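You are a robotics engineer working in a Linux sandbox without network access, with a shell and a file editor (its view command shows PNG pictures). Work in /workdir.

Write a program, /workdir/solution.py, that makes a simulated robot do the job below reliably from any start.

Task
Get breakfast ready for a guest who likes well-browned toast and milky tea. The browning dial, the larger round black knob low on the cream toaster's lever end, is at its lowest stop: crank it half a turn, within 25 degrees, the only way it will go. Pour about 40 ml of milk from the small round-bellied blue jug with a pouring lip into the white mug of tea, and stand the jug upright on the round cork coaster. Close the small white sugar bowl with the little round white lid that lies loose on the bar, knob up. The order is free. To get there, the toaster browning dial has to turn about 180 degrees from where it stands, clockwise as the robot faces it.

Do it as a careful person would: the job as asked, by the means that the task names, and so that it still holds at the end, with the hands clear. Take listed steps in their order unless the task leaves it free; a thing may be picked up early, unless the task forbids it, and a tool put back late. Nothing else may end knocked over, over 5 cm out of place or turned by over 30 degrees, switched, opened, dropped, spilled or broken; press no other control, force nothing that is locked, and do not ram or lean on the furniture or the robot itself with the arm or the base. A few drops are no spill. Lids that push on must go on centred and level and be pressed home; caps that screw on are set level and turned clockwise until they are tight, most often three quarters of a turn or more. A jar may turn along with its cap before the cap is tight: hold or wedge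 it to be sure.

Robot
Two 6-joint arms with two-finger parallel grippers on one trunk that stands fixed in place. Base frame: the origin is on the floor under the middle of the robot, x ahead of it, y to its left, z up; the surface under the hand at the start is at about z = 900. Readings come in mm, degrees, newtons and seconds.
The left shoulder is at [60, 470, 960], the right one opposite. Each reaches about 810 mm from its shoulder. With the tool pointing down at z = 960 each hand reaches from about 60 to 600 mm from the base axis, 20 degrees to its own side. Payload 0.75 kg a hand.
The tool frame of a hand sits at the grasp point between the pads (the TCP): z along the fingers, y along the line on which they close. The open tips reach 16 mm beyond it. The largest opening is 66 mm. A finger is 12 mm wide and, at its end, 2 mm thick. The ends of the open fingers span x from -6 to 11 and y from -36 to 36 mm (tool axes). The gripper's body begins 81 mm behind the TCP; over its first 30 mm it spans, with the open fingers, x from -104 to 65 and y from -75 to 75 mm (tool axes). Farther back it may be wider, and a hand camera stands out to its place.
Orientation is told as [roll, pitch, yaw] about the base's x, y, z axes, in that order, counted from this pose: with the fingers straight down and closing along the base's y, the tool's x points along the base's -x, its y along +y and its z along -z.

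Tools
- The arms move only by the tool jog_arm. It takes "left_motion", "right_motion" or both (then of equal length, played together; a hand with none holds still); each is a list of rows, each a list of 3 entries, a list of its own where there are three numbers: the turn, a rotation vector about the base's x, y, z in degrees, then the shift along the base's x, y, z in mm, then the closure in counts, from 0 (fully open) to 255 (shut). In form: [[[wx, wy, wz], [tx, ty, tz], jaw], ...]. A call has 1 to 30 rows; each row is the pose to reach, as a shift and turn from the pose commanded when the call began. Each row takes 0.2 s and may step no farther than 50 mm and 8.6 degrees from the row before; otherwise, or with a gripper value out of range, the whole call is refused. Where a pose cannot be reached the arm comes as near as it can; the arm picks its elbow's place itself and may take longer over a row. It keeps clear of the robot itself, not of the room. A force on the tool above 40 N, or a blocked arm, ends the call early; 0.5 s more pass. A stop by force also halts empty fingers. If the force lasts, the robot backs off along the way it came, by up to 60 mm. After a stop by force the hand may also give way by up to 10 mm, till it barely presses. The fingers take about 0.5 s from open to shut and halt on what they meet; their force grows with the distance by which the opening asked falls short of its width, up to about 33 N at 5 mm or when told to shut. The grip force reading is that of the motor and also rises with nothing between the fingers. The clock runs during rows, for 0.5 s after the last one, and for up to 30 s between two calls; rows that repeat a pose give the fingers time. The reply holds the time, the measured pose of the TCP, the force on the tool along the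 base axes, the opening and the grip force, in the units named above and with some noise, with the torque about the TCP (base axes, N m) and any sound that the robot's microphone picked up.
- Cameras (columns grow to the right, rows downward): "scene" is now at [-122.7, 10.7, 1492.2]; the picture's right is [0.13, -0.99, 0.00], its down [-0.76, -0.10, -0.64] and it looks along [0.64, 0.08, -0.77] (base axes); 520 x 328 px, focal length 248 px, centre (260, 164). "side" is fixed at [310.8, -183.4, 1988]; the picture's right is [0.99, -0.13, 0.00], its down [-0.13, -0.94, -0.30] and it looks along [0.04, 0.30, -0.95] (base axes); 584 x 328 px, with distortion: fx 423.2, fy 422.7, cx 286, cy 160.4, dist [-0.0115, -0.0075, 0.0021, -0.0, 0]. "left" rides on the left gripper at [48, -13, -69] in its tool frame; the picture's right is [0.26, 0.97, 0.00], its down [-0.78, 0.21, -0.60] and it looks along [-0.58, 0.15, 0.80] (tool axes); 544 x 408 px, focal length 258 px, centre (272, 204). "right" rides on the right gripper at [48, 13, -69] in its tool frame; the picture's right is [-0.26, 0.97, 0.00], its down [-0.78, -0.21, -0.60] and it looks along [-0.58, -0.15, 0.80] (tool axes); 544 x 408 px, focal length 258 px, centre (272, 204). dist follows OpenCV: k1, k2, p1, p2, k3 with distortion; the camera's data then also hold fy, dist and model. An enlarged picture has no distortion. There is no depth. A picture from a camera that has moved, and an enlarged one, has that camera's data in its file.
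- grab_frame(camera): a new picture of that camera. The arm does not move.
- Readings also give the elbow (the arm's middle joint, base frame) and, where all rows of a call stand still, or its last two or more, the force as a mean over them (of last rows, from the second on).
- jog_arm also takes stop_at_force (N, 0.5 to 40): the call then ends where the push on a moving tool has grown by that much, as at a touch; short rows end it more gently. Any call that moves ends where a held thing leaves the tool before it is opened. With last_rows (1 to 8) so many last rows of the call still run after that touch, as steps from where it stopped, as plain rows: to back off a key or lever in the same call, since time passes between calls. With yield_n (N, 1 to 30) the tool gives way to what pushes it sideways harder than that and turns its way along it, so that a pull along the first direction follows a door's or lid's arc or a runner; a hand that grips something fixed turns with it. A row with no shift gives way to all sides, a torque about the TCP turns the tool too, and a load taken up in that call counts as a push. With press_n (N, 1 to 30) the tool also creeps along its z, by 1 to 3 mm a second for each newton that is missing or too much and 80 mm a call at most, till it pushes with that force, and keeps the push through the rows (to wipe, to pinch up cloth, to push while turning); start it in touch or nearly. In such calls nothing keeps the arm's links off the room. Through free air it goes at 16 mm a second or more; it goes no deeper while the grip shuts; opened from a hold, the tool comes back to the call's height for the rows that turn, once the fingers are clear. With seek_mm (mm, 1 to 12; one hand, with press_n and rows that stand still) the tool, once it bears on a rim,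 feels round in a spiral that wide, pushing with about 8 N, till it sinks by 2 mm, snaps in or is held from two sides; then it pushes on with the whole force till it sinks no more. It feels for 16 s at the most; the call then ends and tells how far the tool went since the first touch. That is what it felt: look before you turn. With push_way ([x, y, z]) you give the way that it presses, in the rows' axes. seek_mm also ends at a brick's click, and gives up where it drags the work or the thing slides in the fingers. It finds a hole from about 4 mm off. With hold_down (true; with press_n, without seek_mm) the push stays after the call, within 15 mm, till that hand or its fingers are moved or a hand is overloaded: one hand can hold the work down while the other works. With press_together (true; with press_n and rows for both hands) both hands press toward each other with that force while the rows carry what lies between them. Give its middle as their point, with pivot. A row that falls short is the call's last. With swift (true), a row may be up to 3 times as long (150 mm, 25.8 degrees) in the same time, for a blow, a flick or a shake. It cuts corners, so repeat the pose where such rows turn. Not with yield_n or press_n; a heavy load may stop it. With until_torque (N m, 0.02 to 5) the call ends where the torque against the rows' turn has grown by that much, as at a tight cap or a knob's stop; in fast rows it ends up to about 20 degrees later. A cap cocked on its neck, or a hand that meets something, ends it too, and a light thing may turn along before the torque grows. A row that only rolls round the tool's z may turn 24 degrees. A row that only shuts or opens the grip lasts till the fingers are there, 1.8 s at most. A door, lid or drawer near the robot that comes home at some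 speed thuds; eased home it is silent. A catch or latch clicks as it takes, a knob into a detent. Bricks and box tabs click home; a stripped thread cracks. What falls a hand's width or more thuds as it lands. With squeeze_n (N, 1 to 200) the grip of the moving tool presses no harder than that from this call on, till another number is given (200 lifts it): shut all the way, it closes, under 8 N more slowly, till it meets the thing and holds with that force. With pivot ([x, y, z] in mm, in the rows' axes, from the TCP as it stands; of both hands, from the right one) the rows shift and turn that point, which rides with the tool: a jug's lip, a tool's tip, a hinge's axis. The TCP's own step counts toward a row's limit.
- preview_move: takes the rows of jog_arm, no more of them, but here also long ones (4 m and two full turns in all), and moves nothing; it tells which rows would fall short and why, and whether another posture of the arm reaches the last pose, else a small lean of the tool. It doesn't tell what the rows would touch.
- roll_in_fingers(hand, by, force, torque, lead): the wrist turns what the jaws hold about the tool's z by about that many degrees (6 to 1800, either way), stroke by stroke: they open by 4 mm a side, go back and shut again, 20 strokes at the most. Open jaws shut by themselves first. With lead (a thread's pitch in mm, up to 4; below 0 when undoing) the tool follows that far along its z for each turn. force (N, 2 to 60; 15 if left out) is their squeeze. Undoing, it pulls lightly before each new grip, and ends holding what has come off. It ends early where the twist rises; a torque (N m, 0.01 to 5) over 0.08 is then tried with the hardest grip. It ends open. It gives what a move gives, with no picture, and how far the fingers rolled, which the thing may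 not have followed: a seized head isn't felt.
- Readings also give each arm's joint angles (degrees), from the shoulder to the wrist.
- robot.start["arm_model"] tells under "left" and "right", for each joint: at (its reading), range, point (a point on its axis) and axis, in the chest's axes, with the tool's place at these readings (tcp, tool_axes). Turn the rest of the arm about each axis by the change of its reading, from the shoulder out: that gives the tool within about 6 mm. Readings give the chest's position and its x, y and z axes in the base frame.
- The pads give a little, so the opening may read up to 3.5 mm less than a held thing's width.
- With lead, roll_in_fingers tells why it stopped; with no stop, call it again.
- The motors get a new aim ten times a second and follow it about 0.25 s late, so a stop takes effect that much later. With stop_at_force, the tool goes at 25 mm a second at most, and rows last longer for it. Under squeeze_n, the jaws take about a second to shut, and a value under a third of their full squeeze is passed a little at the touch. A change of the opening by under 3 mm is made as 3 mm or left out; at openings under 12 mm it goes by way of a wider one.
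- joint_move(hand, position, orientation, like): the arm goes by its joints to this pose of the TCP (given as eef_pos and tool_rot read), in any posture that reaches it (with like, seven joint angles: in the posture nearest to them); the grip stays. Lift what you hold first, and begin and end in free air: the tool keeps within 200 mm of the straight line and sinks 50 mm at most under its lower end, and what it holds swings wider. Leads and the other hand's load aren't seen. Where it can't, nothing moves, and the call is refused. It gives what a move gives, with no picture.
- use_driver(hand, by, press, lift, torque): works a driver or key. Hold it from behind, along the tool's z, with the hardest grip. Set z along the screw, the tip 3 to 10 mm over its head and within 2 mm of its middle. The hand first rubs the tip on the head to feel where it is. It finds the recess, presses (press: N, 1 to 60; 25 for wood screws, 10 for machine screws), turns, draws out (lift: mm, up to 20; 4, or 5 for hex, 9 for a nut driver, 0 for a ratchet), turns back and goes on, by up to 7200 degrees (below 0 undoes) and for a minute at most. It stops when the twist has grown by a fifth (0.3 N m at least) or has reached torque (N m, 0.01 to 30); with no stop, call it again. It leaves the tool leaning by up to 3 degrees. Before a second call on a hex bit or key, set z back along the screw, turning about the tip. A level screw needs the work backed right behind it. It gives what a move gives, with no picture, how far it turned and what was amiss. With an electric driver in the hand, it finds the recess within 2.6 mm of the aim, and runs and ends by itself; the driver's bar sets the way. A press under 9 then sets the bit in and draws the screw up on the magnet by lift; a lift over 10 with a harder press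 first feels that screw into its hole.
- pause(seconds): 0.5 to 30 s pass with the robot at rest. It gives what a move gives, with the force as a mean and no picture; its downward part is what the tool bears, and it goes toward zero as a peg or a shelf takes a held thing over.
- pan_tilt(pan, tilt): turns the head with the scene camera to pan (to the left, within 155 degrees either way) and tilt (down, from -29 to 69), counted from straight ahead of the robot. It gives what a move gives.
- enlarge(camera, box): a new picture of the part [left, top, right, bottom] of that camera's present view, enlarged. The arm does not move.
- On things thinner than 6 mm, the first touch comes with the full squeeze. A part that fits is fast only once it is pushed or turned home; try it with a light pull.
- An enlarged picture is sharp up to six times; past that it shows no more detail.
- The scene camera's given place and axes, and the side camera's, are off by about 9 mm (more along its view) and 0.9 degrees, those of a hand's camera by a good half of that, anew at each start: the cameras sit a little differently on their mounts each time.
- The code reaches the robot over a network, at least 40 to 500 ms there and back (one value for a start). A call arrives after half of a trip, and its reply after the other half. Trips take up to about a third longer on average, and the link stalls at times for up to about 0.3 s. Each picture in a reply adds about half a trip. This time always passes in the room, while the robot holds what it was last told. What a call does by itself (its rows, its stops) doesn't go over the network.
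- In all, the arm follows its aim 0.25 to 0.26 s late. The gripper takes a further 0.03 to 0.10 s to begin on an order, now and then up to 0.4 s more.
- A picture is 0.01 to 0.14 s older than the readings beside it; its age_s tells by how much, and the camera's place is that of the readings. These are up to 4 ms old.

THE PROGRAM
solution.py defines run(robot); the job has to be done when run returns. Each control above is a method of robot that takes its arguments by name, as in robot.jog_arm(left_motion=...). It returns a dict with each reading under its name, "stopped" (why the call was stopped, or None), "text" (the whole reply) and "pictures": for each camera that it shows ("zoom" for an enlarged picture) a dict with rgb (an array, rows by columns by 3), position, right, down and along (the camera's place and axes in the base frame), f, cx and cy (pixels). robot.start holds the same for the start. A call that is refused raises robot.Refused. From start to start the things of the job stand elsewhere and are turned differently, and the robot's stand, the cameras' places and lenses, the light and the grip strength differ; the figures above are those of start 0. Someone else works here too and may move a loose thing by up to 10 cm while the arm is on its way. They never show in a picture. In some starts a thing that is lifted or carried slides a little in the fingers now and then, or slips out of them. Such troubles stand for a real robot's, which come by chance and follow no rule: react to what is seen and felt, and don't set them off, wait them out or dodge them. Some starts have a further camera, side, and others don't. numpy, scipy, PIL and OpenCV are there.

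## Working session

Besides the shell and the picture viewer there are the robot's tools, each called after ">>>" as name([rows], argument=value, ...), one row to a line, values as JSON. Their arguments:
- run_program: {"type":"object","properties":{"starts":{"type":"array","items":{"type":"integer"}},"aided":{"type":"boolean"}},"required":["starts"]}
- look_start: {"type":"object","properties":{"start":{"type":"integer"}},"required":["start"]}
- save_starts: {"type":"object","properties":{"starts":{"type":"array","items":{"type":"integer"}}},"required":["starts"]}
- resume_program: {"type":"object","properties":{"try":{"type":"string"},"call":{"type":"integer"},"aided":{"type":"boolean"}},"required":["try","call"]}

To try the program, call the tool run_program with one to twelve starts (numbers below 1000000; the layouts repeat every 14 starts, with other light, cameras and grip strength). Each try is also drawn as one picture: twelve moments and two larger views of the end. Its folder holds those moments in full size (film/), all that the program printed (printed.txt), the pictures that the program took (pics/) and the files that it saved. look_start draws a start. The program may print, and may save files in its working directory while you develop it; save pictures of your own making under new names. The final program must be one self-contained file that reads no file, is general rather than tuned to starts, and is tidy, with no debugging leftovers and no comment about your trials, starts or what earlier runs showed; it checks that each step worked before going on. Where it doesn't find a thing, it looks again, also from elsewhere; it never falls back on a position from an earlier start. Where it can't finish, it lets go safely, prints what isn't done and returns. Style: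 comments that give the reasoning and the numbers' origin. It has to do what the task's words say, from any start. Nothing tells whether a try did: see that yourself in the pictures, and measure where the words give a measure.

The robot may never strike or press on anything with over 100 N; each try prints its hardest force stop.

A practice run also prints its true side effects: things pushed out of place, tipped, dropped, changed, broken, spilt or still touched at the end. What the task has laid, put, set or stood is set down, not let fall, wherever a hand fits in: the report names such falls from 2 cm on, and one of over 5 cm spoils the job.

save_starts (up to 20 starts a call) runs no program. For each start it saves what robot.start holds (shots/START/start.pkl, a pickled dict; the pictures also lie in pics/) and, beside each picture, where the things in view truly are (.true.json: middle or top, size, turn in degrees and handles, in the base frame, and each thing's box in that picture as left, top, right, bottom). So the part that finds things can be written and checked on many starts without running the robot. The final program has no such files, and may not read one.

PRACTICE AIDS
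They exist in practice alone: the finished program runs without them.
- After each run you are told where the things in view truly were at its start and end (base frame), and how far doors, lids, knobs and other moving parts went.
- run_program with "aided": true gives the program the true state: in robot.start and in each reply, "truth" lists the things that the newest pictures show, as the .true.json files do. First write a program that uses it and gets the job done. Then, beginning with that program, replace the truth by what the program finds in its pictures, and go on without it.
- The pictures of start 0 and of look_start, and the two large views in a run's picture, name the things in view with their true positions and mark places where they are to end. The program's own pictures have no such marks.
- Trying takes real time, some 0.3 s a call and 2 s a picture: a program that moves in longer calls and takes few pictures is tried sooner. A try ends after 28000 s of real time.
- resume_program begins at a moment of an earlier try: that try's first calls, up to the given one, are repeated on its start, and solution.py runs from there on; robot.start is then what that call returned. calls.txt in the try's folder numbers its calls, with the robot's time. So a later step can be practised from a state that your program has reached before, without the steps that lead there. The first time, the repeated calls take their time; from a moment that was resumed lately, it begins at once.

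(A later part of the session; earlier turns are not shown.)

View /workdir/tmp/m0.png

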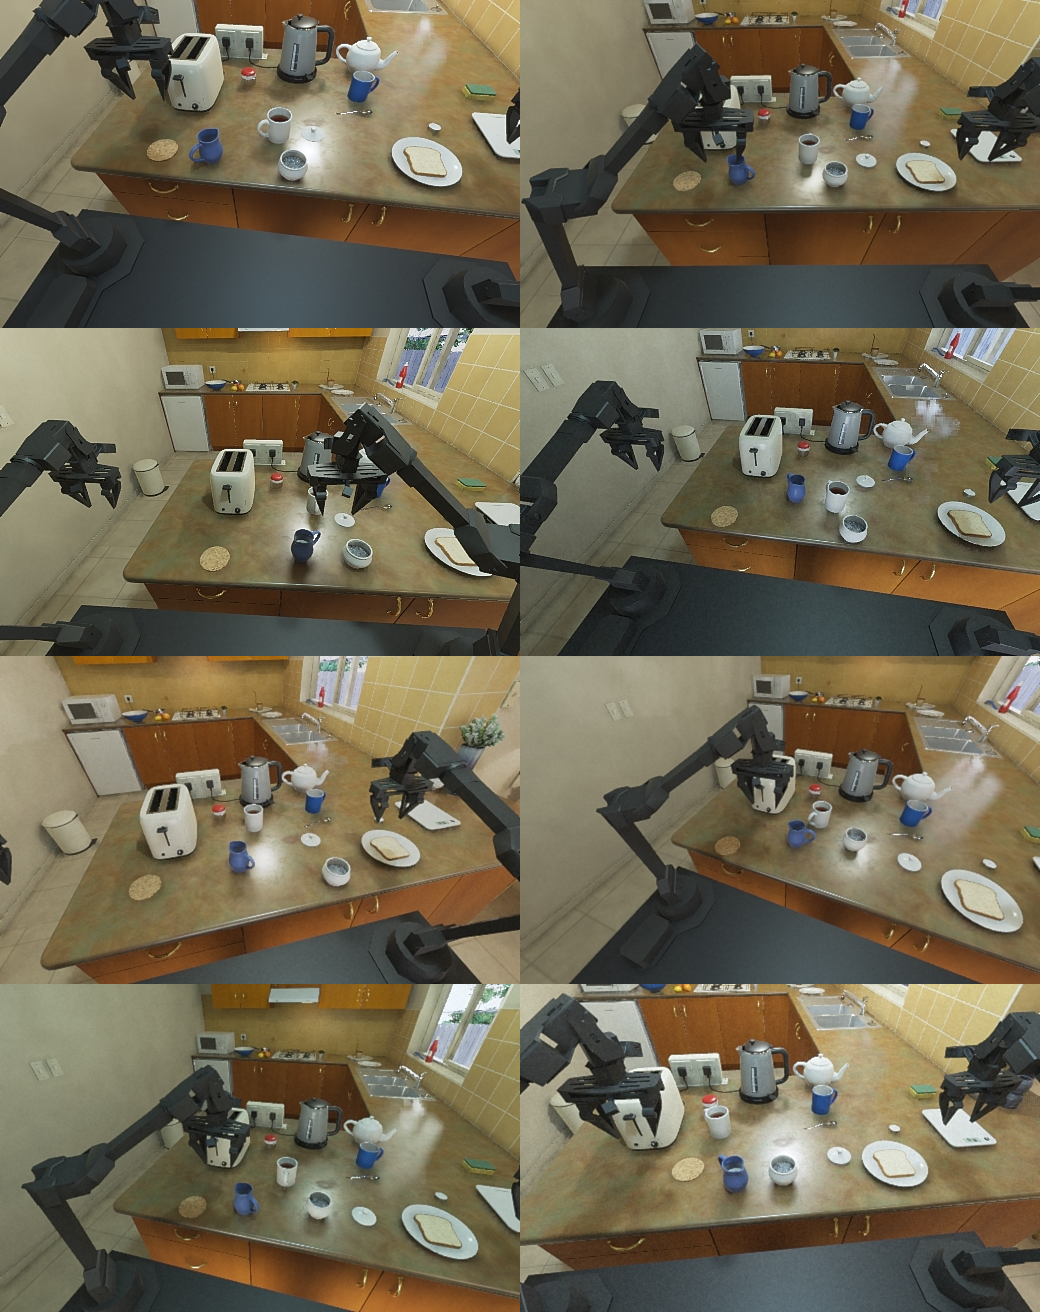

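View /workdir/tmp/m1.png

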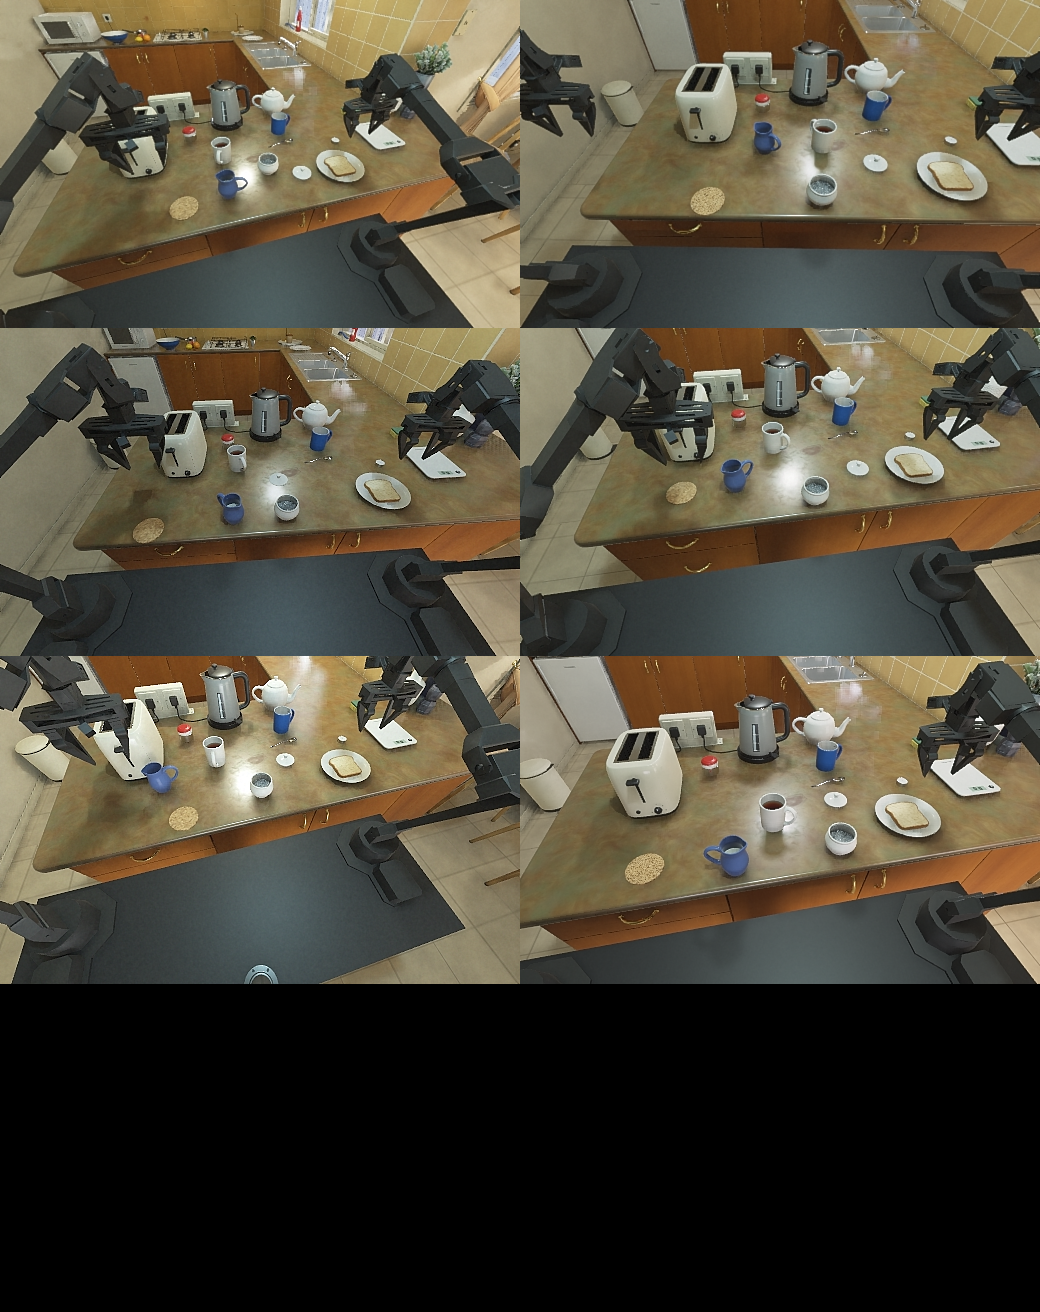

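```bash
cd /workdir; cat > solution.py <<'E'
import numpy as np, pickle
def proj(p, X):
    d=np.array(X,float)-p['position']
    z=d@p['along']
    return np.array([p['cx']+p['f']*(d@p['right'])/z, p['cy']+p['f']*(d@p['down'])/z]), z
def run(robot):
    s=robot.start
    print([k for k in s], dir(robot))
    T={t['name']:t for t in s['truth']}
    print(T)
    for cam in ('scene','side'):
        p=s['pictures'][cam]
        for n in ('milk jug','mug','sugar bowl','sugar bowl lid','coaster','toaster browning dial'):
            uv,z=proj(p,T[n]['centre'])
            h=p['f']*90/z
            r=robot.enlarge(camera=cam,box=[int(uv[0]-h*1.3),int(uv[1]-h),int(uv[0]+h*1.3),int(uv[1]+h)])
            z=r['pictures']['zoom']
            print(cam,n,{k:(v.shape if k=='rgb' else v) for k,v in z.items()}, r['text'], list(r))
E
```

```text
(no output)
```

>>> run_program(starts=[0], aided=true)

```text
start 0: the program ran to its end; ended at 1 s after 12 calls; force stops 0; side effects: none; picture: runs/002_start0/film.png
truly, at the start (base frame, mm): sugar bowl lid middle [525.0, -84.0, 918.0], turned -172.0 degrees; sugar bowl middle [348.0, -21.0, 932.0], turned 54.0 degrees; toaster browning dial middle [582.0, 350.0, 938.0], turned to 0.0 degrees (shut 0.0, open 250.0); milk jug middle [361.0, 245.0, 950.0], turned 147.0 degrees; mug middle [495.0, 50.0, 947.0], turned 116.0 degrees; coaster middle [386.0, 408.0, 903.0], turned -71.0 degrees; slice of bread middle [439.0, -430.0, 913.0]; side plate middle [440.0, -430.0, 910.0], turned -90.0 degrees; tealight middle [610.0, -510.0, 908.0], turned -90.0 degrees; toaster cancel button middle [585.0, 410.0, 938.0], slid to -0.0 (shut 0.0, open 2.0)
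truly, at the end (base frame, mm): sugar bowl lid middle [525.0, -84.0, 918.0], turned -172.0 degrees; sugar bowl middle [348.0, -21.0, 932.0], turned 54.0 degrees; toaster browning dial middle [582.0, 350.0, 938.0], turned to 0.0 degrees (shut 0.0, open 250.0); milk jug middle [361.0, 245.0, 950.0], turned 147.0 degrees; mug middle [495.0, 50.0, 947.0], turned 116.0 degrees; coaster middle [386.0, 408.0, 903.0], turned -71.0 degrees; slice of bread middle [439.0, -430.0, 913.0]; side plate middle [440.0, -430.0, 910.0], turned -90.0 degrees; tealight middle [610.0, -510.0, 908.0], turned -90.0 degrees; toaster cancel button middle [585.0, 410.0, 938.0], slid to -0.0 (shut 0.0, open 2.0)
truly, parts that move: toaster browning dial turns from 0 (shut) to 250 (open) degrees: 0 at the start, 0 to 0 on the way, 0 at the end; toaster cancel button slides from 0 (shut) to 2 (open) mm: -0 at the start, -0 to -0 on the way, -0 at the end
x and cy of its own', 'truth', 'pictures']
side milk jug {'position': array([ 310.8, -183.4, 1988. ]), 'right': array([ 0.9911, -0.1332,  0.    ]), 'down': array([-0.1269, -0.9441, -0.3042]), 'along': array([ 0.0405,  0.3015, -0.9526]), 'f': 2032.7, 'cx': 306.3, 'cy': 338.8, 'age_s': 0.062, 'rgb': (327, 584, 3)} 4.80 times; it has an f, cx and cy of its own ['stopped', 'text', '4.80 times; it has an f, cx and cy of its own', 'truth', 'pictures']
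side mug {'position': array([ 310.8, -183.4, 1988. ]), 'right': array([ 0.9911, -0.1332,  0.    ]), 'down': array([-0.1269, -0.9441, -0.3042]), 'along': array([ 0.0405,  0.3015, -0.9526]), 'f': 1949.0, 'cx': 17.7, 'cy': 34.2, 'age_s': 0.048, 'rgb': (327, 584, 3)} 4.61 times; it has an f, cx and cy of its own ['stopped', 'text', '4.61 times; it has an f, cx and cy of its own', 'truth', 'pictures']
side sugar bowl {'position': array([ 310.8, -183.4, 1988. ]), 'right': array([ 0.9911, -0.1332,  0.    ]), 'down': array([-0.1269, -0.9441, -0.3042]), 'along': array([ 0.0405,  0.3015, -0.9526]), 'f': 1921.9, 'cx': 266.9, 'cy': -130.0, 'age_s': 0.102, 'rgb': (327, 584, 3)} 4.54 times; it has an f, cx and cy of its own ['stopped', 'text', '4.54 times; it has an f, cx and cy of its own', 'truth', 'pictures']
side sugar bowl lid {'position': array([ 310.8, -183.4, 1988. ]), 'right': array([ 0.9911, -0.1332,  0.    ]), 'down': array([-0.1269, -0.9441, -0.3042]), 'along': array([ 0.0405,  0.3015, -0.9526]), 'f': 1919.7, 'cx': -66.8, 'cy': -206.8, 'age_s': 0.068, 'rgb': (327, 584, 3)} 4.54 times; it has an f, cx and cy of its own ['stopped', 'text', '4.54 times; it has an f, cx and cy of its own', 'truth', 'pictures']
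side coaster {'position': array([ 310.8, -183.4, 1988. ]), 'right': array([ 0.9911, -0.1332,  0.    ]), 'down': array([-0.1269, -0.9441, -0.3042]), 'along': array([ 0.0405,  0.3015, -0.9526]), 'f': 2220.7, 'cx': 302.4, 'cy': 602.8, 'age_s': 0.054, 'rgb': (327, 584, 3)} 5.25 times; it has an f, cx and cy of its own ['stopped', 'text', '5.25 times; it has an f, cx and cy of its own', 'truth', 'pictures']
side toaster browning dial {'position': array([ 310.8, -183.4, 1988. ]), 'right': array([ 0.9911, -0.1332,  0.    ]), 'down': array([-0.1269, -0.9441, -0.3042]), 'along': array([ 0.0405,  0.3015, -0.9526]), 'f': 2115.8, 'cx': -64.0, 'cy': 564.6, 'age_s': 0.098, 'rgb': (327, 584, 3)} 5.00 times; it has an f, cx and cy of its own ['stopped', 'text', '5.00 times; it has an f, cx and cy of its own', 'truth', 'pictures']
```

```bash
cd /workdir; ls -R runs | head -80; head -c 3000 runs/002_start0/printed.txt; cat runs/002_start0/calls.txt; python3 -c "
import cv2,glob,numpy as np
f=sorted(glob.glob('runs/002_start0/pics/*zoom.png'))
print(f)
a=[cv2.resize(cv2.imread(x),(520,328)) for x in f[:6]]
cv2.imwrite('tmp/a.png',np.vstack([np.hstack(a[i*2:i*2+2]) for i in range(3)]))
a=[cv2.resize(cv2.imread(x),(584,328)) for x in f[6:]]
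cv2.imwrite('tmp/b.png',np.vstack([np.hstack(a[i*2:i*2+2]) for i in range(3)]))
"
```

```text
runs:
002_start0

runs/002_start0:
calls.txt
film
film.png
pics
printed.txt
solution.py

runs/002_start0/film:
00_0s.png
01_0s.png
02_0s.png
03_0s.png
04_0s.png
05_0s.png
06_1s.png
07_1s.png
08_1s.png
09_1s.png
10_1s.png
11_1s.png

runs/002_start0/pics:
000_left.json
000_left.png
000_right.json
000_right.png
000_scene.json
000_scene.png
000_side.json
000_side.png
001_zoom.json
001_zoom.png
002_zoom.json
002_zoom.png
003_zoom.json
003_zoom.png
004_zoom.json
004_zoom.png
005_zoom.json
005_zoom.png
006_zoom.json
006_zoom.png
007_zoom.json
007_zoom.png
008_zoom.json
008_zoom.png
009_zoom.json
009_zoom.png
010_zoom.json
010_zoom.png
011_zoom.json
011_zoom.png
012_zoom.json
012_zoom.png
['stopped', 'text', 't', 'left_eef_pos', 'left_tool_rot', 'left_force', 'left_moment', 'left_width', 'left_gripper_force', 'left_joint angles', 'left_elbow', 'right_eef_pos', 'right_tool_rot', 'right_force', 'right_moment', 'right_width', 'right_gripper_force', 'right_joint angles', 'right_elbow', 'chest position', 'chest axes', 'head pan, tilt', 'truth', 'pictures', 'arm_model'] ['Refused', '__class__', '__delattr__', '__dict__', '__dir__', '__doc__', '__eq__', '__firstlineno__', '__format__', '__ge__', '__getattr__', '__getattribute__', '__getstate__', '__gt__', '__hash__', '__init__', '__init_subclass__', '__le__', '__lt__', '__module__', '__ne__', '__new__', '__reduce__', '__reduce_ex__', '__repr__', '__setattr__', '__sizeof__', '__static_attributes__', '__str__', '__subclasshook__', '__weakref__', '_answer', '_n', 'start']
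{'sugar bowl lid': {'name': 'sugar bowl lid', 'centre': [525.0, -84.0, 918.0], 'size': [78.0, 78.0, 36.0], 'yaw': -172.0, 'tilt': 0, 'foot_top_z': [900.0, 936.0], 'handles': [[525.0, -84.0, 932.0]]}, 'sugar bowl': {'name': 'sugar bowl', 'centre': [348.0, -21.0, 932.0], 'size': [89.0, 89.0, 65.0], 'yaw': 54.0, 'tilt': 0, 'foot_top_z': [900.0, 965.0]}, 'toaster browning dial': {'name': 'toaster browning dial', 'centre': [582.0, 350.0, 938.0], 'handles': [[581.0, 350.0, 938.0]], 'moves': 'turns', 'axis': [1.0, 0.0, 0.0], 'pivot': [588.0, 350.0, 938.0], 'now': 0.0, 'shut_open': [0.0, 250.0]}, 'milk jug': {'name': 'milk jug', 'centre': [361.0, 245.0, 950.0], 'size': [115.0, 75.0, 100.0], 'yaw': 147.0, 'tilt': 0, 'foot_top_z': [900.0, 1000.0], 'handles': [[316.0, 274.0, 964.0]]}, 'mug': {'name': 'mug', 'centre': [495.0, 50.0, 947.0], 'size': [116.0, 78.0, 95.0], 'yaw': 116.0, 'tilt': 0, 'foot_top_z': [900.0, 995.0], 'handles': [[471.0, 98.0, 955.0]]}, 'coaster': {'name': 'coaster', 'centre': [386.0, 408.0, 903.0], 'size': [100.0, 100.0, 6.0], 'yaw': -71.0, 'tilt': 0, 'foot_top_z': [900.0, 906.0]}, 'slice of bread': {'name': 'slice of bread', 'centre': [439.0, -430.0, 913.0], 'corners': [[485.0, -481.0, 916.0], [488.0, -383.0, 913.0], [386.0, -387.0, 917.0], [388.0, -476.0, 909.0]], 'top_z': 919.0}, 'side plate': {'name': 'side plate', 'centre': [440.0, -430.0, 910.0], 'size': [200.0, 197.0, 20.0], 'yaw': -90.0, 'tilt': 0, 'foot_top_z': [900.0, 920.0]}, 'tealight': {'name': 'tealight', 'centre': [610.0, -510.0, 908.0], 'size': [38.0, 38.0, 17.0], 'yaw': -90.0, 'tilt': 0, 'foot_top_z': [900.0, 917.0]}, 'toaster cancel button': {'name': 'toaster cancel button', 'centre': [585.0, 410.0, 938.0], 'handles': [[584.0, 410.0, 938.0]], 'moves': 'slides', 'axis': [1.0, 0.0, 0.0], 'now':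 -0.0, 'shut_open': [0.0, 2.0]}}
scene milk jug {'position': array([-122.7,   10.7, 1492.2]), 'right': array([ 0.1266, -0.992 ,  0.    ]), 'down': array([-0.7613, -0.0972, -0.641 ]), 'along': array([ 0.6359,  0.0812, -0.7675]), 'f': 1354.4, 'cx': 577.1, 'cy': 246.0, 'age_s': 0.032, 'rgb': (328, 520, 3)} 5.47 times; it has an f, cx and cy of its own ['stopped1 0.1 s enlarge
2 0.2 s enlarge
3 0.3 s enlarge
4 0.4 s enlarge
5 0.5 s enlarge
6 0.6 s enlarge
7 0.7 s enlarge
8 0.9 s enlarge
9 1.0 s enlarge
10 1.1 s enlarge
11 1.2 s enlarge
12 1.3 s enlarge
['runs/002_start0/pics/001_zoom.png', 'runs/002_start0/pics/002_zoom.png', 'runs/002_start0/pics/003_zoom.png', 'runs/002_start0/pics/004_zoom.png', 'runs/002_start0/pics/005_zoom.png', 'runs/002_start0/pics/006_zoom.png', 'runs/002_start0/pics/007_zoom.png', 'runs/002_start0/pics/008_zoom.png', 'runs/002_start0/pics/009_zoom.png', 'runs/002_start0/pics/010_zoom.png', 'runs/002_start0/pics/011_zoom.png', 'runs/002_start0/pics/012_zoom.png']
```

View /workdir/tmp/a.png

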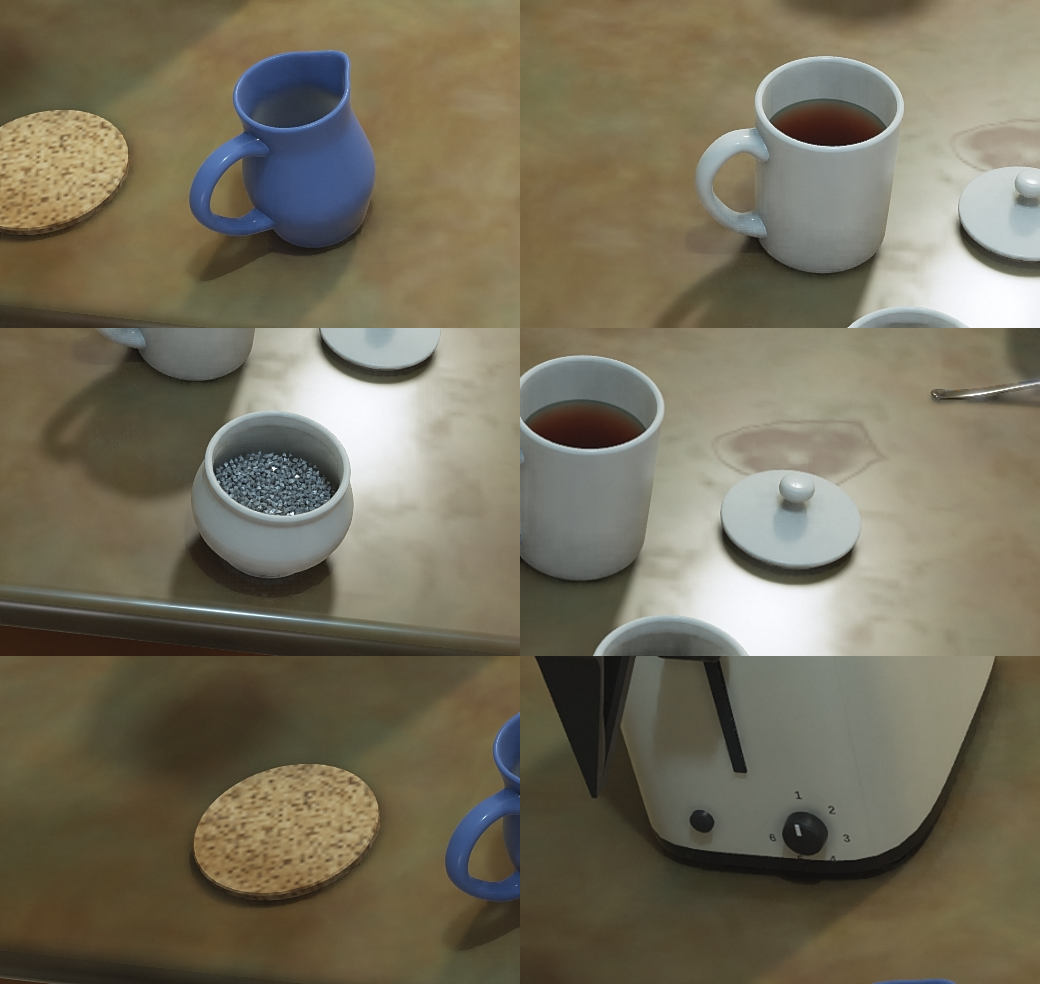

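View /workdir/tmp/b.png

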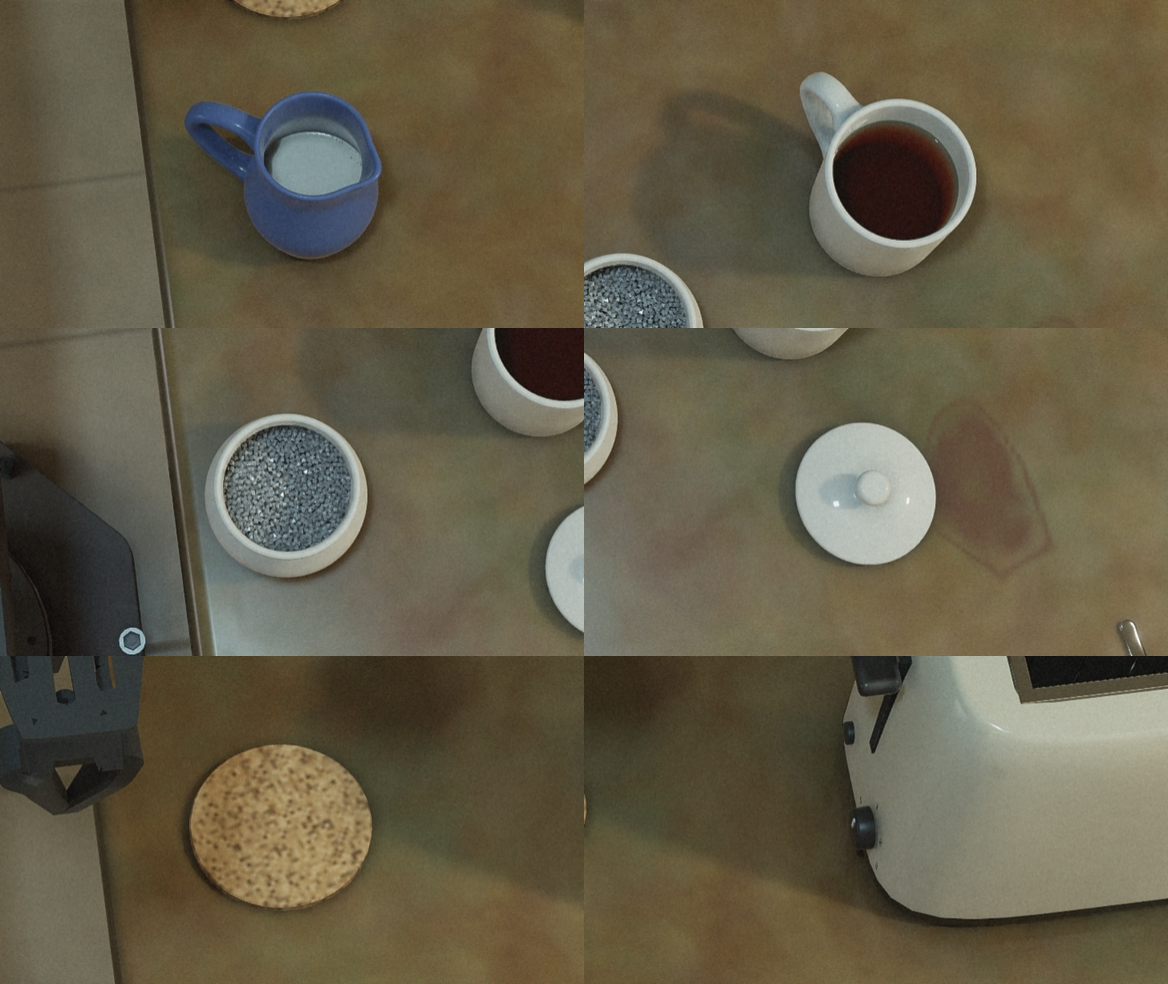

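```bash
cd /workdir; mkdir -p src; cat > src/kin0.py <<'E'
import numpy as np, pickle, math
from scipy.spatial.transform import Rotation as Rot
def rx(a): return Rot.from_euler('x',a,degrees=True).as_matrix()
def ry(a): return Rot.from_euler('y',a,degrees=True).as_matrix()
def rz(a): return Rot.from_euler('z',a,degrees=True).as_matrix()
def rotvec(R): return Rot.from_matrix(R).as_rotvec(degrees=True)
def from_rotvec(w): return Rot.from_rotvec(w,degrees=True).as_matrix()
DOWN=np.diag([-1.,1,-1])
def rpy2R(rpy): return Rot.from_euler('xyz',rpy,degrees=True).as_matrix()@DOWN
def R2rpy(R): return Rot.from_matrix(R@DOWN).as_euler('xyz',degrees=True)
L1,L2,L3,BEND=305.9,300.,199.7,11.23
LO=np.array([-175,-104,2,-175,-105,-175.]);HI=np.array([175,70,178,175,126,175.])
SH={'left':np.array([60,470,960.]),'right':np.array([60,-470,960.])}
SG={'left':np.array([-1,1,1,-1,1,-1.]),'right':np.ones(6)}
def fk(h,q):
    a=rz(q[0]); e=SH[h]+a@ry(q[1]+BEND)[:,2]*L1
    F=a@ry(q[1]+q[2]); w=e+F[:,2]*L2
    R=F@rz(q[3])@ry(q[4])@rz(q[5])
    return w+R[:,2]*L3,R,e,w
def ik(h,p,R,flip=False):
    d=p-R[:,2]*L3-SH[h]; D=np.linalg.norm(d)
    if D>L1+L2-.5: return None
    q1=math.degrees(math.atan2(d[1],d[0])); t=math.degrees(math.atan2(math.hypot(d[0],d[1]),d[2]))
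    a=math.degrees(math.acos((L1*L1+D*D-L2*L2)/(2*L1*D))); b=math.degrees(math.acos((L2*L2+D*D-L1*L1)/(2*L2*D)))
    q2=t-a-BEND; q3=t+b-q2
    W=(rz(q1)@ry(q2+q3)).T@R
    s=-1 if flip else 1
    q5=s*math.degrees(math.acos(np.clip(W[2,2],-1,1)))
    q4=math.degrees(math.atan2(s*W[1,2],s*W[0,2])); q6=math.degrees(math.atan2(s*W[2,1],-s*W[2,0]))
    q=np.array([q1,q2,q3,q4,q5,q6])
    return q if np.all(q>=LO) and np.all(q<=HI) else None
def tool(az,el,roll=0):
    "fingers point to azimuth az, el degrees below level"
    return rz(az)@ry(90+el)@rz(roll)
def proj(p,X):
    d=np.array(X,float)-p['position']; z=d@p['along']
    return np.stack([p['cx']+p['f']*(d@p['right'])/z, p['cy']+p['f']*(d@p['down'])/z],-1), z
class Bot:
    def __init__(s,robot):
        s.r=robot; s.last=dict(robot.start); s.log=[]; s.n=0
        s.cmd={h:s.pose(h) for h in SH}; s.jaw={h:0 for h in SH}; s.truth=robot.start.get('truth')
    def pose(s,h): return np.array(s.last[h+'_eef_pos']),rpy2R(s.last[h+'_tool_rot'])
    def q(s,h): return np.delete(np.array(s.last[h+'_joint angles']),2)*SG[h]
    def call(s,name,**k):
        r=getattr(s.r,name)(**k); s.n+=1
        s.last.update(r)
        s.log.append((s.n,name,k,{a:b for a,b in s.last.items() if a!='arm_model'}|{'pictures':r.get('pictures',{}),'truth':r.get('truth')},dict(s.cmd)))
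        if r.get('truth'): s.truth=r['truth']
        if r.get('stopped'): print('STOPPED',s.n,r['stopped'])
        return r
    def rows(s,h,poses,jaw=None,**k):
        if jaw is not None: s.jaw[h]=jaw
        for i in range(0,len(poses),30):
            p0,R0=s.cmd[h]; ch=poses[i:i+30]
            rows=[[rotvec(R@R0.T).tolist(),(p-p0).tolist(),int(s.jaw[h])] for p,R in ch]
            s.cmd[h]=ch[-1]
            r=s.call('jog_arm',**{h+'_motion':rows},**k)
            if r['stopped']: s.cmd[h]=s.pose(h); break
        return r
    def line(s,h,p,R,step=30,turn=6,**k):
        p0,R0=s.cmd[h]; w=rotvec(R@R0.T); p=np.array(p,float)
        n=max(1,int(np.ceil(max(np.linalg.norm(p-p0)/step,np.linalg.norm(w)/turn))))
        return s.rows(h,[(p0+(p-p0)*t,from_rotvec(w*t)@R0) for t in np.arange(1,n+1)/n],**k)
    def joints(s,h,p,R,flip=False,**k):
        q1=ik(h,np.array(p,float),R,flip); q0=ik(h,*s.cmd[h],s.q(h)[4]<0)
        if q1 is None: print('no ik',h,p); return None
        n=max(1,int(np.ceil(np.abs(q1-q0).max()/6)))
        while True:
            P=[fk(h,q0+(q1-q0)*t)[:2] for t in np.arange(n+1)/n]
            if all(np.linalg.norm(a[0]-b[0])<40 and np.linalg.norm(rotvec(a[1]@b[1].T))<8 for a,b in zip(P,P[1:])): break
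            n+=1
        return s.rows(h,P[1:],**k)
    def report(s,h,tag=''):
        p,R=s.pose(h); pc,Rc=s.cmd[h]; qc=ik(h,pc,Rc,s.q(h)[4]<0)
        print(tag,s.n,'t',s.last['t'],h,p,'dp',np.round(p-pc,1),'dr',np.round(rotvec(R@Rc.T),1),'q',s.q(h),'dq',None if qc is None else np.round(s.q(h)-qc,1),'F',s.last[h+'_force'],'w',s.last[h+'_width'],s.last[h+'_gripper_force'])
    def grab(s,cam): return s.call('grab_frame',camera=cam)['pictures'][cam]
    def camera(s,cam):
        p=dict(s.r.start['pictures'][cam])
        if cam in SH:
            st=s.r.start; p0=np.array(st[cam+'_eef_pos']); R0=rpy2R(st[cam+'_tool_rot']); t,R=s.pose(cam); D=R@R0.T
            p.update(position=t+D@(p['position']-p0),right=D@p['right'],down=D@p['down'],along=D@p['along'])
        return p
    def zoom(s,cam,X,half):
        p=s.camera(cam); uv,z=proj(p,X); H,W=p['rgb'].shape[:2]
        hh=min(p['f']*half/z,H/2); hw=hh*W/H
        u=np.clip(uv[0],hw,W-hw); v=np.clip(uv[1],hh,H-hh)
        return s.call('enlarge',camera=cam,box=[int(round(x)) for x in (u-hw,v-hh,u+hw,v+hh)])['pictures']['zoom']
    def thing(s,n): return [t for t in s.truth if t['name']==n][0]
    def save(s): pickle.dump(s.log,open('log.pkl','wb'))
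E
cat > tmp/e1.py <<'E'
def run(robot):
    np.set_printoptions(suppress=True,linewidth=200)
    b=Bot(robot)
    try:
        h='left'
        print(fk(h,b.q(h))[0],b.pose(h)[0],ik(h,*b.pose(h)),b.q(h))
        r=b.line(h,[300,200,1200],DOWN); print(r['text'],list(r.get('pictures',{}))); b.report(h)
        for R in (tool(-90,0,0),tool(-90,0,-90),tool(-50,30,0),tool(-90,30,90)):
            b.joints(h,[330,50,1250],R); b.report(h)
            p,R=b.pose(h)
            b.zoom('scene',p-R[:,2]*90,130)
            b.zoom('side',p-R[:,2]*90,130)
        b.rows(h,[b.cmd[h]]*3,jaw=255); b.report(h)
        b.zoom('scene',p-R[:,2]*90,130); b.zoom('side',p-R[:,2]*90,130); b.grab(h)
        for j in (200,150,100,50,0):
            b.rows(h,[b.cmd[h]]*3,jaw=j); b.report(h,j)
        p,R=b.cmd[h]
        for d in ([2,0,0],[4,0,0],[6,0,0],[8,0,0],[4,0,0],[0,0,0],[0,0,2],[0,0,4],[0,0,6],[0,0,8],[0,0,4],[0,0,0],[0,0,-4]):
            b.line(h,p+d,R); b.report(h,d)
    finally: b.save()
E
cat src/kin0.py tmp/e1.py > solution.py
```

```text
(no output)
```

>>> run_program(starts=[0], aided=true)

```text
start 0: the program ran to its end; ended at 41 s after 35 calls; force stops 0; side effects: none; picture: runs/003_start0/film.png
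truly, at the start (base frame, mm): sugar bowl lid middle [525.0, -84.0, 918.0], turned -172.0 degrees; sugar bowl middle [348.0, -21.0, 932.0], turned 54.0 degrees; toaster browning dial middle [582.0, 350.0, 938.0], turned to 0.0 degrees (shut 0.0, open 250.0); milk jug middle [361.0, 245.0, 950.0], turned 147.0 degrees; mug middle [495.0, 50.0, 947.0], turned 116.0 degrees; coaster middle [386.0, 408.0, 903.0], turned -71.0 degrees; slice of bread middle [439.0, -430.0, 913.0]; side plate middle [440.0, -430.0, 910.0], turned -90.0 degrees; tealight middle [610.0, -510.0, 908.0], turned -90.0 degrees; toaster cancel button middle [585.0, 410.0, 938.0], slid to -0.0 (shut 0.0, open 2.0)
truly, at the end (base frame, mm): sugar bowl lid middle [525.0, -84.0, 918.0], turned -172.0 degrees; sugar bowl middle [348.0, -21.0, 932.0], turned 54.0 degrees; toaster browning dial middle [582.0, 350.0, 938.0], turned to 0.0 degrees (shut 0.0, open 250.0); milk jug middle [361.0, 245.0, 950.0], turned 147.0 degrees; mug middle [495.0, 50.0, 947.0], turned 116.0 degrees; coaster middle [386.0, 408.0, 903.0], turned -71.0 degrees; slice of bread middle [439.0, -430.0, 913.0]; side plate middle [440.0, -430.0, 910.0], turned -90.0 degrees; tealight middle [610.0, -510.0, 908.0], turned -90.0 degrees
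truly, parts that move: toaster browning dial turns from 0 (shut) to 250 (open) degrees: 0 at the start, 0 to 0 on the way, 0 at the end; toaster cancel button slides from 0 (shut) to 2 (open) mm: -0 at the start, -0 to -0 on the way, -0 at the end
] dp [-1.4 -0.  -2.9] dr [ 1.3  0.7 -0.3] q [-42.4   5.   66.1 -43.3  68.2 138.7] dq [-0.2  0.5 -0.8  0.9  1.3 -1. ] F [-8.8, 6.3, -7.0] w 65.9 0.0
[4, 0, 0] 24 t 31.9 left [ 332.    50.5 1246.8] dp [-2.   0.5 -3.2] dr [ 1.2  0.7 -0.2] q [-42.2   5.1  66.1 -43.5  68.2 138.8] dq [-0.2  0.3 -0.4  0.8  1.1 -1. ] F [-9.9, 5.0, -7.8] w 65.9 0.0
[6, 0, 0] 25 t 32.6 left [ 334.8   49.8 1245.7] dp [-1.2 -0.2 -4.3] dr [ 1.3  0.9 -0.2] q [-42.1   5.6  65.6 -43.6  68.5 138.8] dq [-0.3  0.4 -0.5  0.8  1.2 -1.1] F [-14.4, 9.9, -13.2] w 65.9 0.0
[8, 0, 0] 26 t 33.5 left [ 336.4   49.8 1245.4] dp [-1.6 -0.2 -4.6] dr [ 1.3  0.9 -0.3] q [-41.9   5.9  65.2 -43.7  68.7 139. ] dq [-0.3  0.4 -0.5  0.8  1.2 -1. ] F [-13.4, 10.1, -13.5] w 65.9 0.2
[4, 0, 0] 27 t 34.3 left [ 336.2   49.5 1245.7] dp [ 2.2 -0.5 -4.3] dr [ 1.3  0.9 -0.6] q [-41.8   6.1  64.9 -43.9  69.1 139.2] dq [ 0.2  1.3 -1.6  0.4  2.  -0.6] F [3.8, -1.5, 4.2] w 65.9 0.1
[0, 0, 0] 28 t 35.1 left [ 334.3   47.6 1241.7] dp [ 4.3 -2.4 -8.3] dr [ 1.6  1.3 -0.8] q [-42.1   6.1  65.6 -43.9  68.7 139.2] dq [ 0.4  1.9 -1.7  0.2  2.  -0.5] F [10.9, -7.7, 10.2] w 65.9 0.2
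[0, 0, 2] 29 t 35.9 left [ 334.5   47.7 1241.4] dp [  4.5  -2.3 -10.6] dr [ 1.7  1.4 -0.6] q [-42.1   6.1  65.6 -43.8  68.7 139. ] dq [ 0.4  1.8 -1.1  0.2  1.7 -0.3] F [-2.9, 2.9, -6.9] w 65.9 0.0
[0, 0, 4] 30 t 36.6 left [ 334.1   47.6 1243.4] dp [  4.1  -2.4 -10.6] dr [ 1.7  1.3 -0.5] q [-42.3   6.1  65.1 -43.5  68.9 138.5] dq [ 0.2  1.6 -1.1  0.3  1.6 -0.5] F [-6.0, 5.4, -10.9] w 65.9 0.1
[0, 0, 6] 31 t 37.4 left [ 332.9   47.9 1245.7] dp [  2.9  -2.1 -10.3] dr [ 1.6  1.3 -0.6] q [-42.3   6.1  64.7 -43.5  69.2 138.4] dq [ 0.2  1.4 -0.8  0.2  1.6 -0.2] F [-6.7, 6.5, -11.9] w 65.9 0.0
[0, 0, 8] 32 t 38.2 left [ 332.3   48.7 1250.9] dp [ 2.3 -1.3 -7.1] dr [ 1.4  1.1 -0.6] q [-42.3   6.1  63.8 -43.3  69.7 137.8] dq [ 0.2  1.3 -1.1  0.3  1.7 -0.5] F [-9.1, 8.5, -13.8] w 65.9 0.1
[0, 0, 4] 33 t 39.1 left [ 332.4   48.7 1248.9] dp [ 2.4 -1.3 -5.1] dr [ 1.6  1.  -0.7] q [-42.3   6.1  64.1 -43.3  69.6 138.2] dq [ 0.2  1.6 -2.1  0.5  2.3 -0.8] F [7.8, -6.5, 10.9] w 65.9 0.1
[0, 0, 0] 34 t 39.9 left [ 333.9   47.7 1241. ] dp [ 3.9 -2.3 -9. ] dr [ 1.9  1.3 -0.6] q [-42.3   6.1  65.5 -43.5  68.9 138.8] dq [ 0.2  1.9 -1.8  0.6  2.2 -0.9] F [11.2, -8.2, 12.1] w 65.9 0.1
[0, 0, -4] 35 t 40.6 left [ 334.8   46.9 1235.5] dp [  4.8  -3.1 -10.5] dr [ 2.   1.5 -0.6] q [-42.3   6.1  66.6 -43.8  68.2 139.5] dq [ 0.2  2.2 -1.9  0.6  2.2 -0.8] F [12.1, -10.2, 11.1] w 65.9 0.0
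```

```bash
cd /workdir; head -40 runs/003_start0/printed.txt | cut -c1-260; ls runs/003_start0/pics | grep png | tr '\n' ' '; cat > tmp/mont.py <<'E'
import cv2,glob,sys,numpy as np
out=sys.argv[1]; cols=int(sys.argv[2]); w=int(sys.argv[3]); fs=sys.argv[4:]
ims=[]
for f in fs:
    a=cv2.imread(f); h=int(round(a.shape[0]*w/a.shape[1])); a=cv2.resize(a,(w,h),interpolation=cv2.INTER_AREA if w<a.shape[1] else cv2.INTER_CUBIC)
    cv2.putText(a,f.split('/')[-1][:-4],(3,12),0,.4,(0,255,255),1); ims.append(a)
H=max(a.shape[0] for a in ims); ims=[np.pad(a,((0,H-a.shape[0]),(0,0),(0,0))) for a in ims]
while len(ims)%cols: ims.append(ims[0]*0)
cv2.imwrite(out,np.vstack([np.hstack(ims[i:i+cols]) for i in range(0,len(ims),cols)]))
E
python3 tmp/mont.py tmp/a.png 2 560 runs/003_start0/pics/*zoom.png
```

```text
[ 286.83593598  304.81259885 1202.47476765] [ 286.8  304.7 1202.5] [-36.04985482  -8.3030847   71.19766979  -0.05722445 117.68629049 -35.97487716] [-36.   -8.3  71.2  -0.1 117.7 -36. ]
t: 1.4
left_eef_pos: [299.0, 202.6, 1200.1]
left_tool_rot: [0.3, -0.2, 0.0]
left_force: [-11.2, 12.6, -17.8]
left_moment: [-0.32, -0.27, -0.06]
left_width: 65.9
left_gripper_force: 0.0
left_joint angles: [48.4, 7.7, 0.0, 52.1, -0.3, 120.2, 48.2]
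left_elbow: [126.1, 396.0, 1249.0]
right_eef_pos: [300.6, -470.1, 1158.3]
right_tool_rot: [0.1, 0.4, -0.2]
right_force: [-1.1, 0.3, -1.2]
right_moment: [-0.05, -0.34, -0.04]
right_width: 65.9
right_gripper_force: 0.0
right_joint angles: [-0.1, -19.2, 0.0, 90.7, 0.2, 109.0, 0.1]
right_elbow: [17.9, -470.2, 1262.9]
left joints allow a turn about the tool's z of: [220.0, -120.0]
chest position: [0.1, 0.1, 960.0]
chest axes: [[1.0, 0.0, 0.0], [0.0, 1.0, 0.0], [0.0, 0.0, 1.0]]
head pan, tilt: [7.3, 50.1] []
 1 t 1.4 left [ 299.   202.6 1200.1] dp [-1.   2.6  0.1] dr [ 0.3 -0.2  0. ] q [-48.4   7.7  52.1   0.3 120.2 -48.2] dq [-0.  -0.6  0.7  0.3 -0.1  0.2] F [-11.2, 12.6, -17.8] w 65.9 0.0
 2 t 7.0 left [ 333.9   44.6 1235.5] dp [  3.9  -5.4 -14.5] dr [ 1.1  1.3 -0.9] q [-39.2  -0.3  94.3 -91.8  51.8  93. ] dq [ 0.   1.8 -0.1  0.1  1.   0. ] F [12.9, -10.1, 4.5] w 65.9 0.1
 5 t 10.8 left [ 336.5   45.8 1237.4] dp [  6.5  -4.2 -12.6] dr [0.9 1.1 0.7] q [-39.3  -0.9  94.8 -92.1  50.1   3.3] dq [-0.1  1.2  0.4 -0.2 -0.7  0.3] F [10.9, -6.1, 1.7] w 65.9 0.0
 8 t 15.2 left [ 334.9   44.9 1228.2] dp [  4.9  -5.1 -21.8] dr [ 1.9  1.8 -0.5] q [-60.4  -2.   77.7  11.2  47.9 -13.1] dq [ 0.7  1.5  1.  -1.7 -0.1  1.2] F [0.6, -0.7, -5.4] w 65.9 0.1
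 11 t 21.2 left [ 328.3   49.6 1245.8] dp [-1.7 -0.4 -4.2] dr [ 1.6  0.7 -0.2] q [-42.8   4.8  66.4 -42.9  68.1 138.3] dq [-0.3  0.6 -0.9  1.2  1.4 -1.4] F [-13.3, 10.0, -12.3] w 65.9 0.1
 14 t 23.0 left [ 328.5   49.6 1247. ] dp [-1.5 -0.4 -3. ] dr [ 1.4  0.8 -0.4] q [-42.7   4.9  66.2 -43.2  68.2 138.5] dq [-0.2  0.7 -1.1  0.9  1.5 -1.2] F [-8.4, 5.5, -8.1] w 0.0 26.2
200 18 t 24.8 left [ 328.6   49.6 1247. ] dp [-1.4 -0.4 -3. ] dr [ 1.4  0.6 -0.5] q [-42.7   4.9  66.2 -43.2  68.2 138.6] dq [-0.2  0.7 -1.1  0.9  1.5 -1.1] F [-1.9, 2.0, 2.3] w 14.1 0.1
150 19 t 26.1 left [ 329.2   49.6 1247.4] dp [-0.8 -0.4 -2.6] dr [ 1.2  0.9 -0.4] q [-42.5   4.9  66.2 -43.5  68.2 138.6] dq [-0.   0.7 -1.1  0.6  1.5 -1.1] F [-4.9, 1.6, -2.1] w 27.0 0.1
100 20 t 27.5 left [ 329.4   49.6 1247.3] dp [-0.6 -0.4 -2.7] dr [ 1.2  0.7 -0.4] q [-42.5   5.   66.2 -43.5  68.2 138.8] dq [-0.   0.8 -1.1  0.6  1.5 -0.9] F [-1.0, 1.4, 0.4] w 40.0 0.0
50 21 t 28.9 left [ 330.3   50.2 1246.5] dp [ 0.3  0.2 -3.5] dr [ 1.4  0.5 -0.3] q [-42.5   5.   66.1 -43.1  68.2 138.7] dq [-0.   0.8 -1.2  1.   1.5 -1. ] F [-8.3, 8.7, -9.6] w 53.0 0.0
0 22 t 30.3 left [ 330.1   50.  1246.8] dp [ 0.1 -0.  -3.2] dr [ 1.4  0.6 -0.3] q [-42.5   5.   66.1 -43.2  68.2 138.7] dq [-0.   0.8 -1.2  0.9  1.5 -1. ] F [-5.5, 3.3, -2.8] w 65.9 0.0
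[2, 0, 0] 23 t 31.1 left [ 330.6   50.  1247.1] dp [-1.4 -0.  -2.9] dr [ 1.3  0.7 -0.3] q [-42.4   5.   66.1 -43.3  68.2 138.7] dq [-0.2  0.5 -0.8  0.9  1.3 -1. ] F [-8.8, 6.3, -7.0] w 65.9 0.0
[4, 0, 0] 24 t 31.9 left [ 332.    50.5 1246.8] dp [-2.   0.5 -3.2] dr [ 1.2  0.7 -0.2] q [-42.2   5.1  66.1 -43.5  68.2 138.8] dq [-0.2  0.3 -0.4  0.8  1.1 -1. ] F [-9.9, 5.0, -7.8] w 65.9 0.0
[6, 0, 0] 25 t 32.6 left [ 334.8   49.8 1245.7] dp [-1.2 -0.2 -4.3] dr [ 1.3  0.9 -0.2] q [-42.1   5.6  65.6 -43.6  68.5 138.8] dq [-0.3  0.4 -0.5  0.8  1.2 -1.1] F [-14.4, 9.9, -13.2] w 65.9 0.0
[8, 0, 0] 26 t 33.5 left [ 336.4   49.8 1245.4] dp [-1.6 -0.2 -4.6] dr [ 1.3  0.9 -0.3] q [-41.9   5.9  65.2 -43.7  68.7 139. ] dq [-0.3  0.4 -0.5  0.8  1.2 -1. ] F [-13.4, 10.1, -13.5] w 65.9 0.2
[4, 0, 0] 27 t 34.3 left [ 336.2   49.5 1245.7] dp [ 2.2 -0.5 -4.3] dr [ 1.3  0.9 -0.6] q [-41.8   6.1  64.9 -43.9  69.1 139.2] dq [ 0.2  1.3 -1.6  0.4  2.  -0.6] F [3.8, -1.5, 4.2] w 65.9 0.1
[0, 0, 0] 28 t 35.1 left [ 334.3   47.6 1241.7] dp [ 4.3 -2.4 -8.3] dr [ 1.6  1.3 -0.8] q [-42.1   6.1  65.6 -43.9  68.7 139.2] dq [ 0.4  1.9 -1.7  0.2  2.  -0.5] F [10.9, -7.7, 10.2] w 65.9 0.2
[0, 0, 2] 29 t 35.9 left [ 334.5   47.7 1241.4] dp [  4.5  -2.3 -10.6] dr [ 1.7  1.4 -0.6] q [-42.1   6.1  65.6 -43.8  68.7 139. ] dq [ 0.4  1.8 -1.1  0.2  1.7 -0.3] F [-2.9, 2.9, -6.9] w 65.9 0.0
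000_left.png 000_right.png 000_scene.png 000_side.png 004_zoom.png 005_zoom.png 007_zoom.png 008_zoom.png 011_zoom.png 012_zoom.png 015_zoom.png 016_zoom.png 018_zoom.png 019_zoom.png 020_left.png 
```

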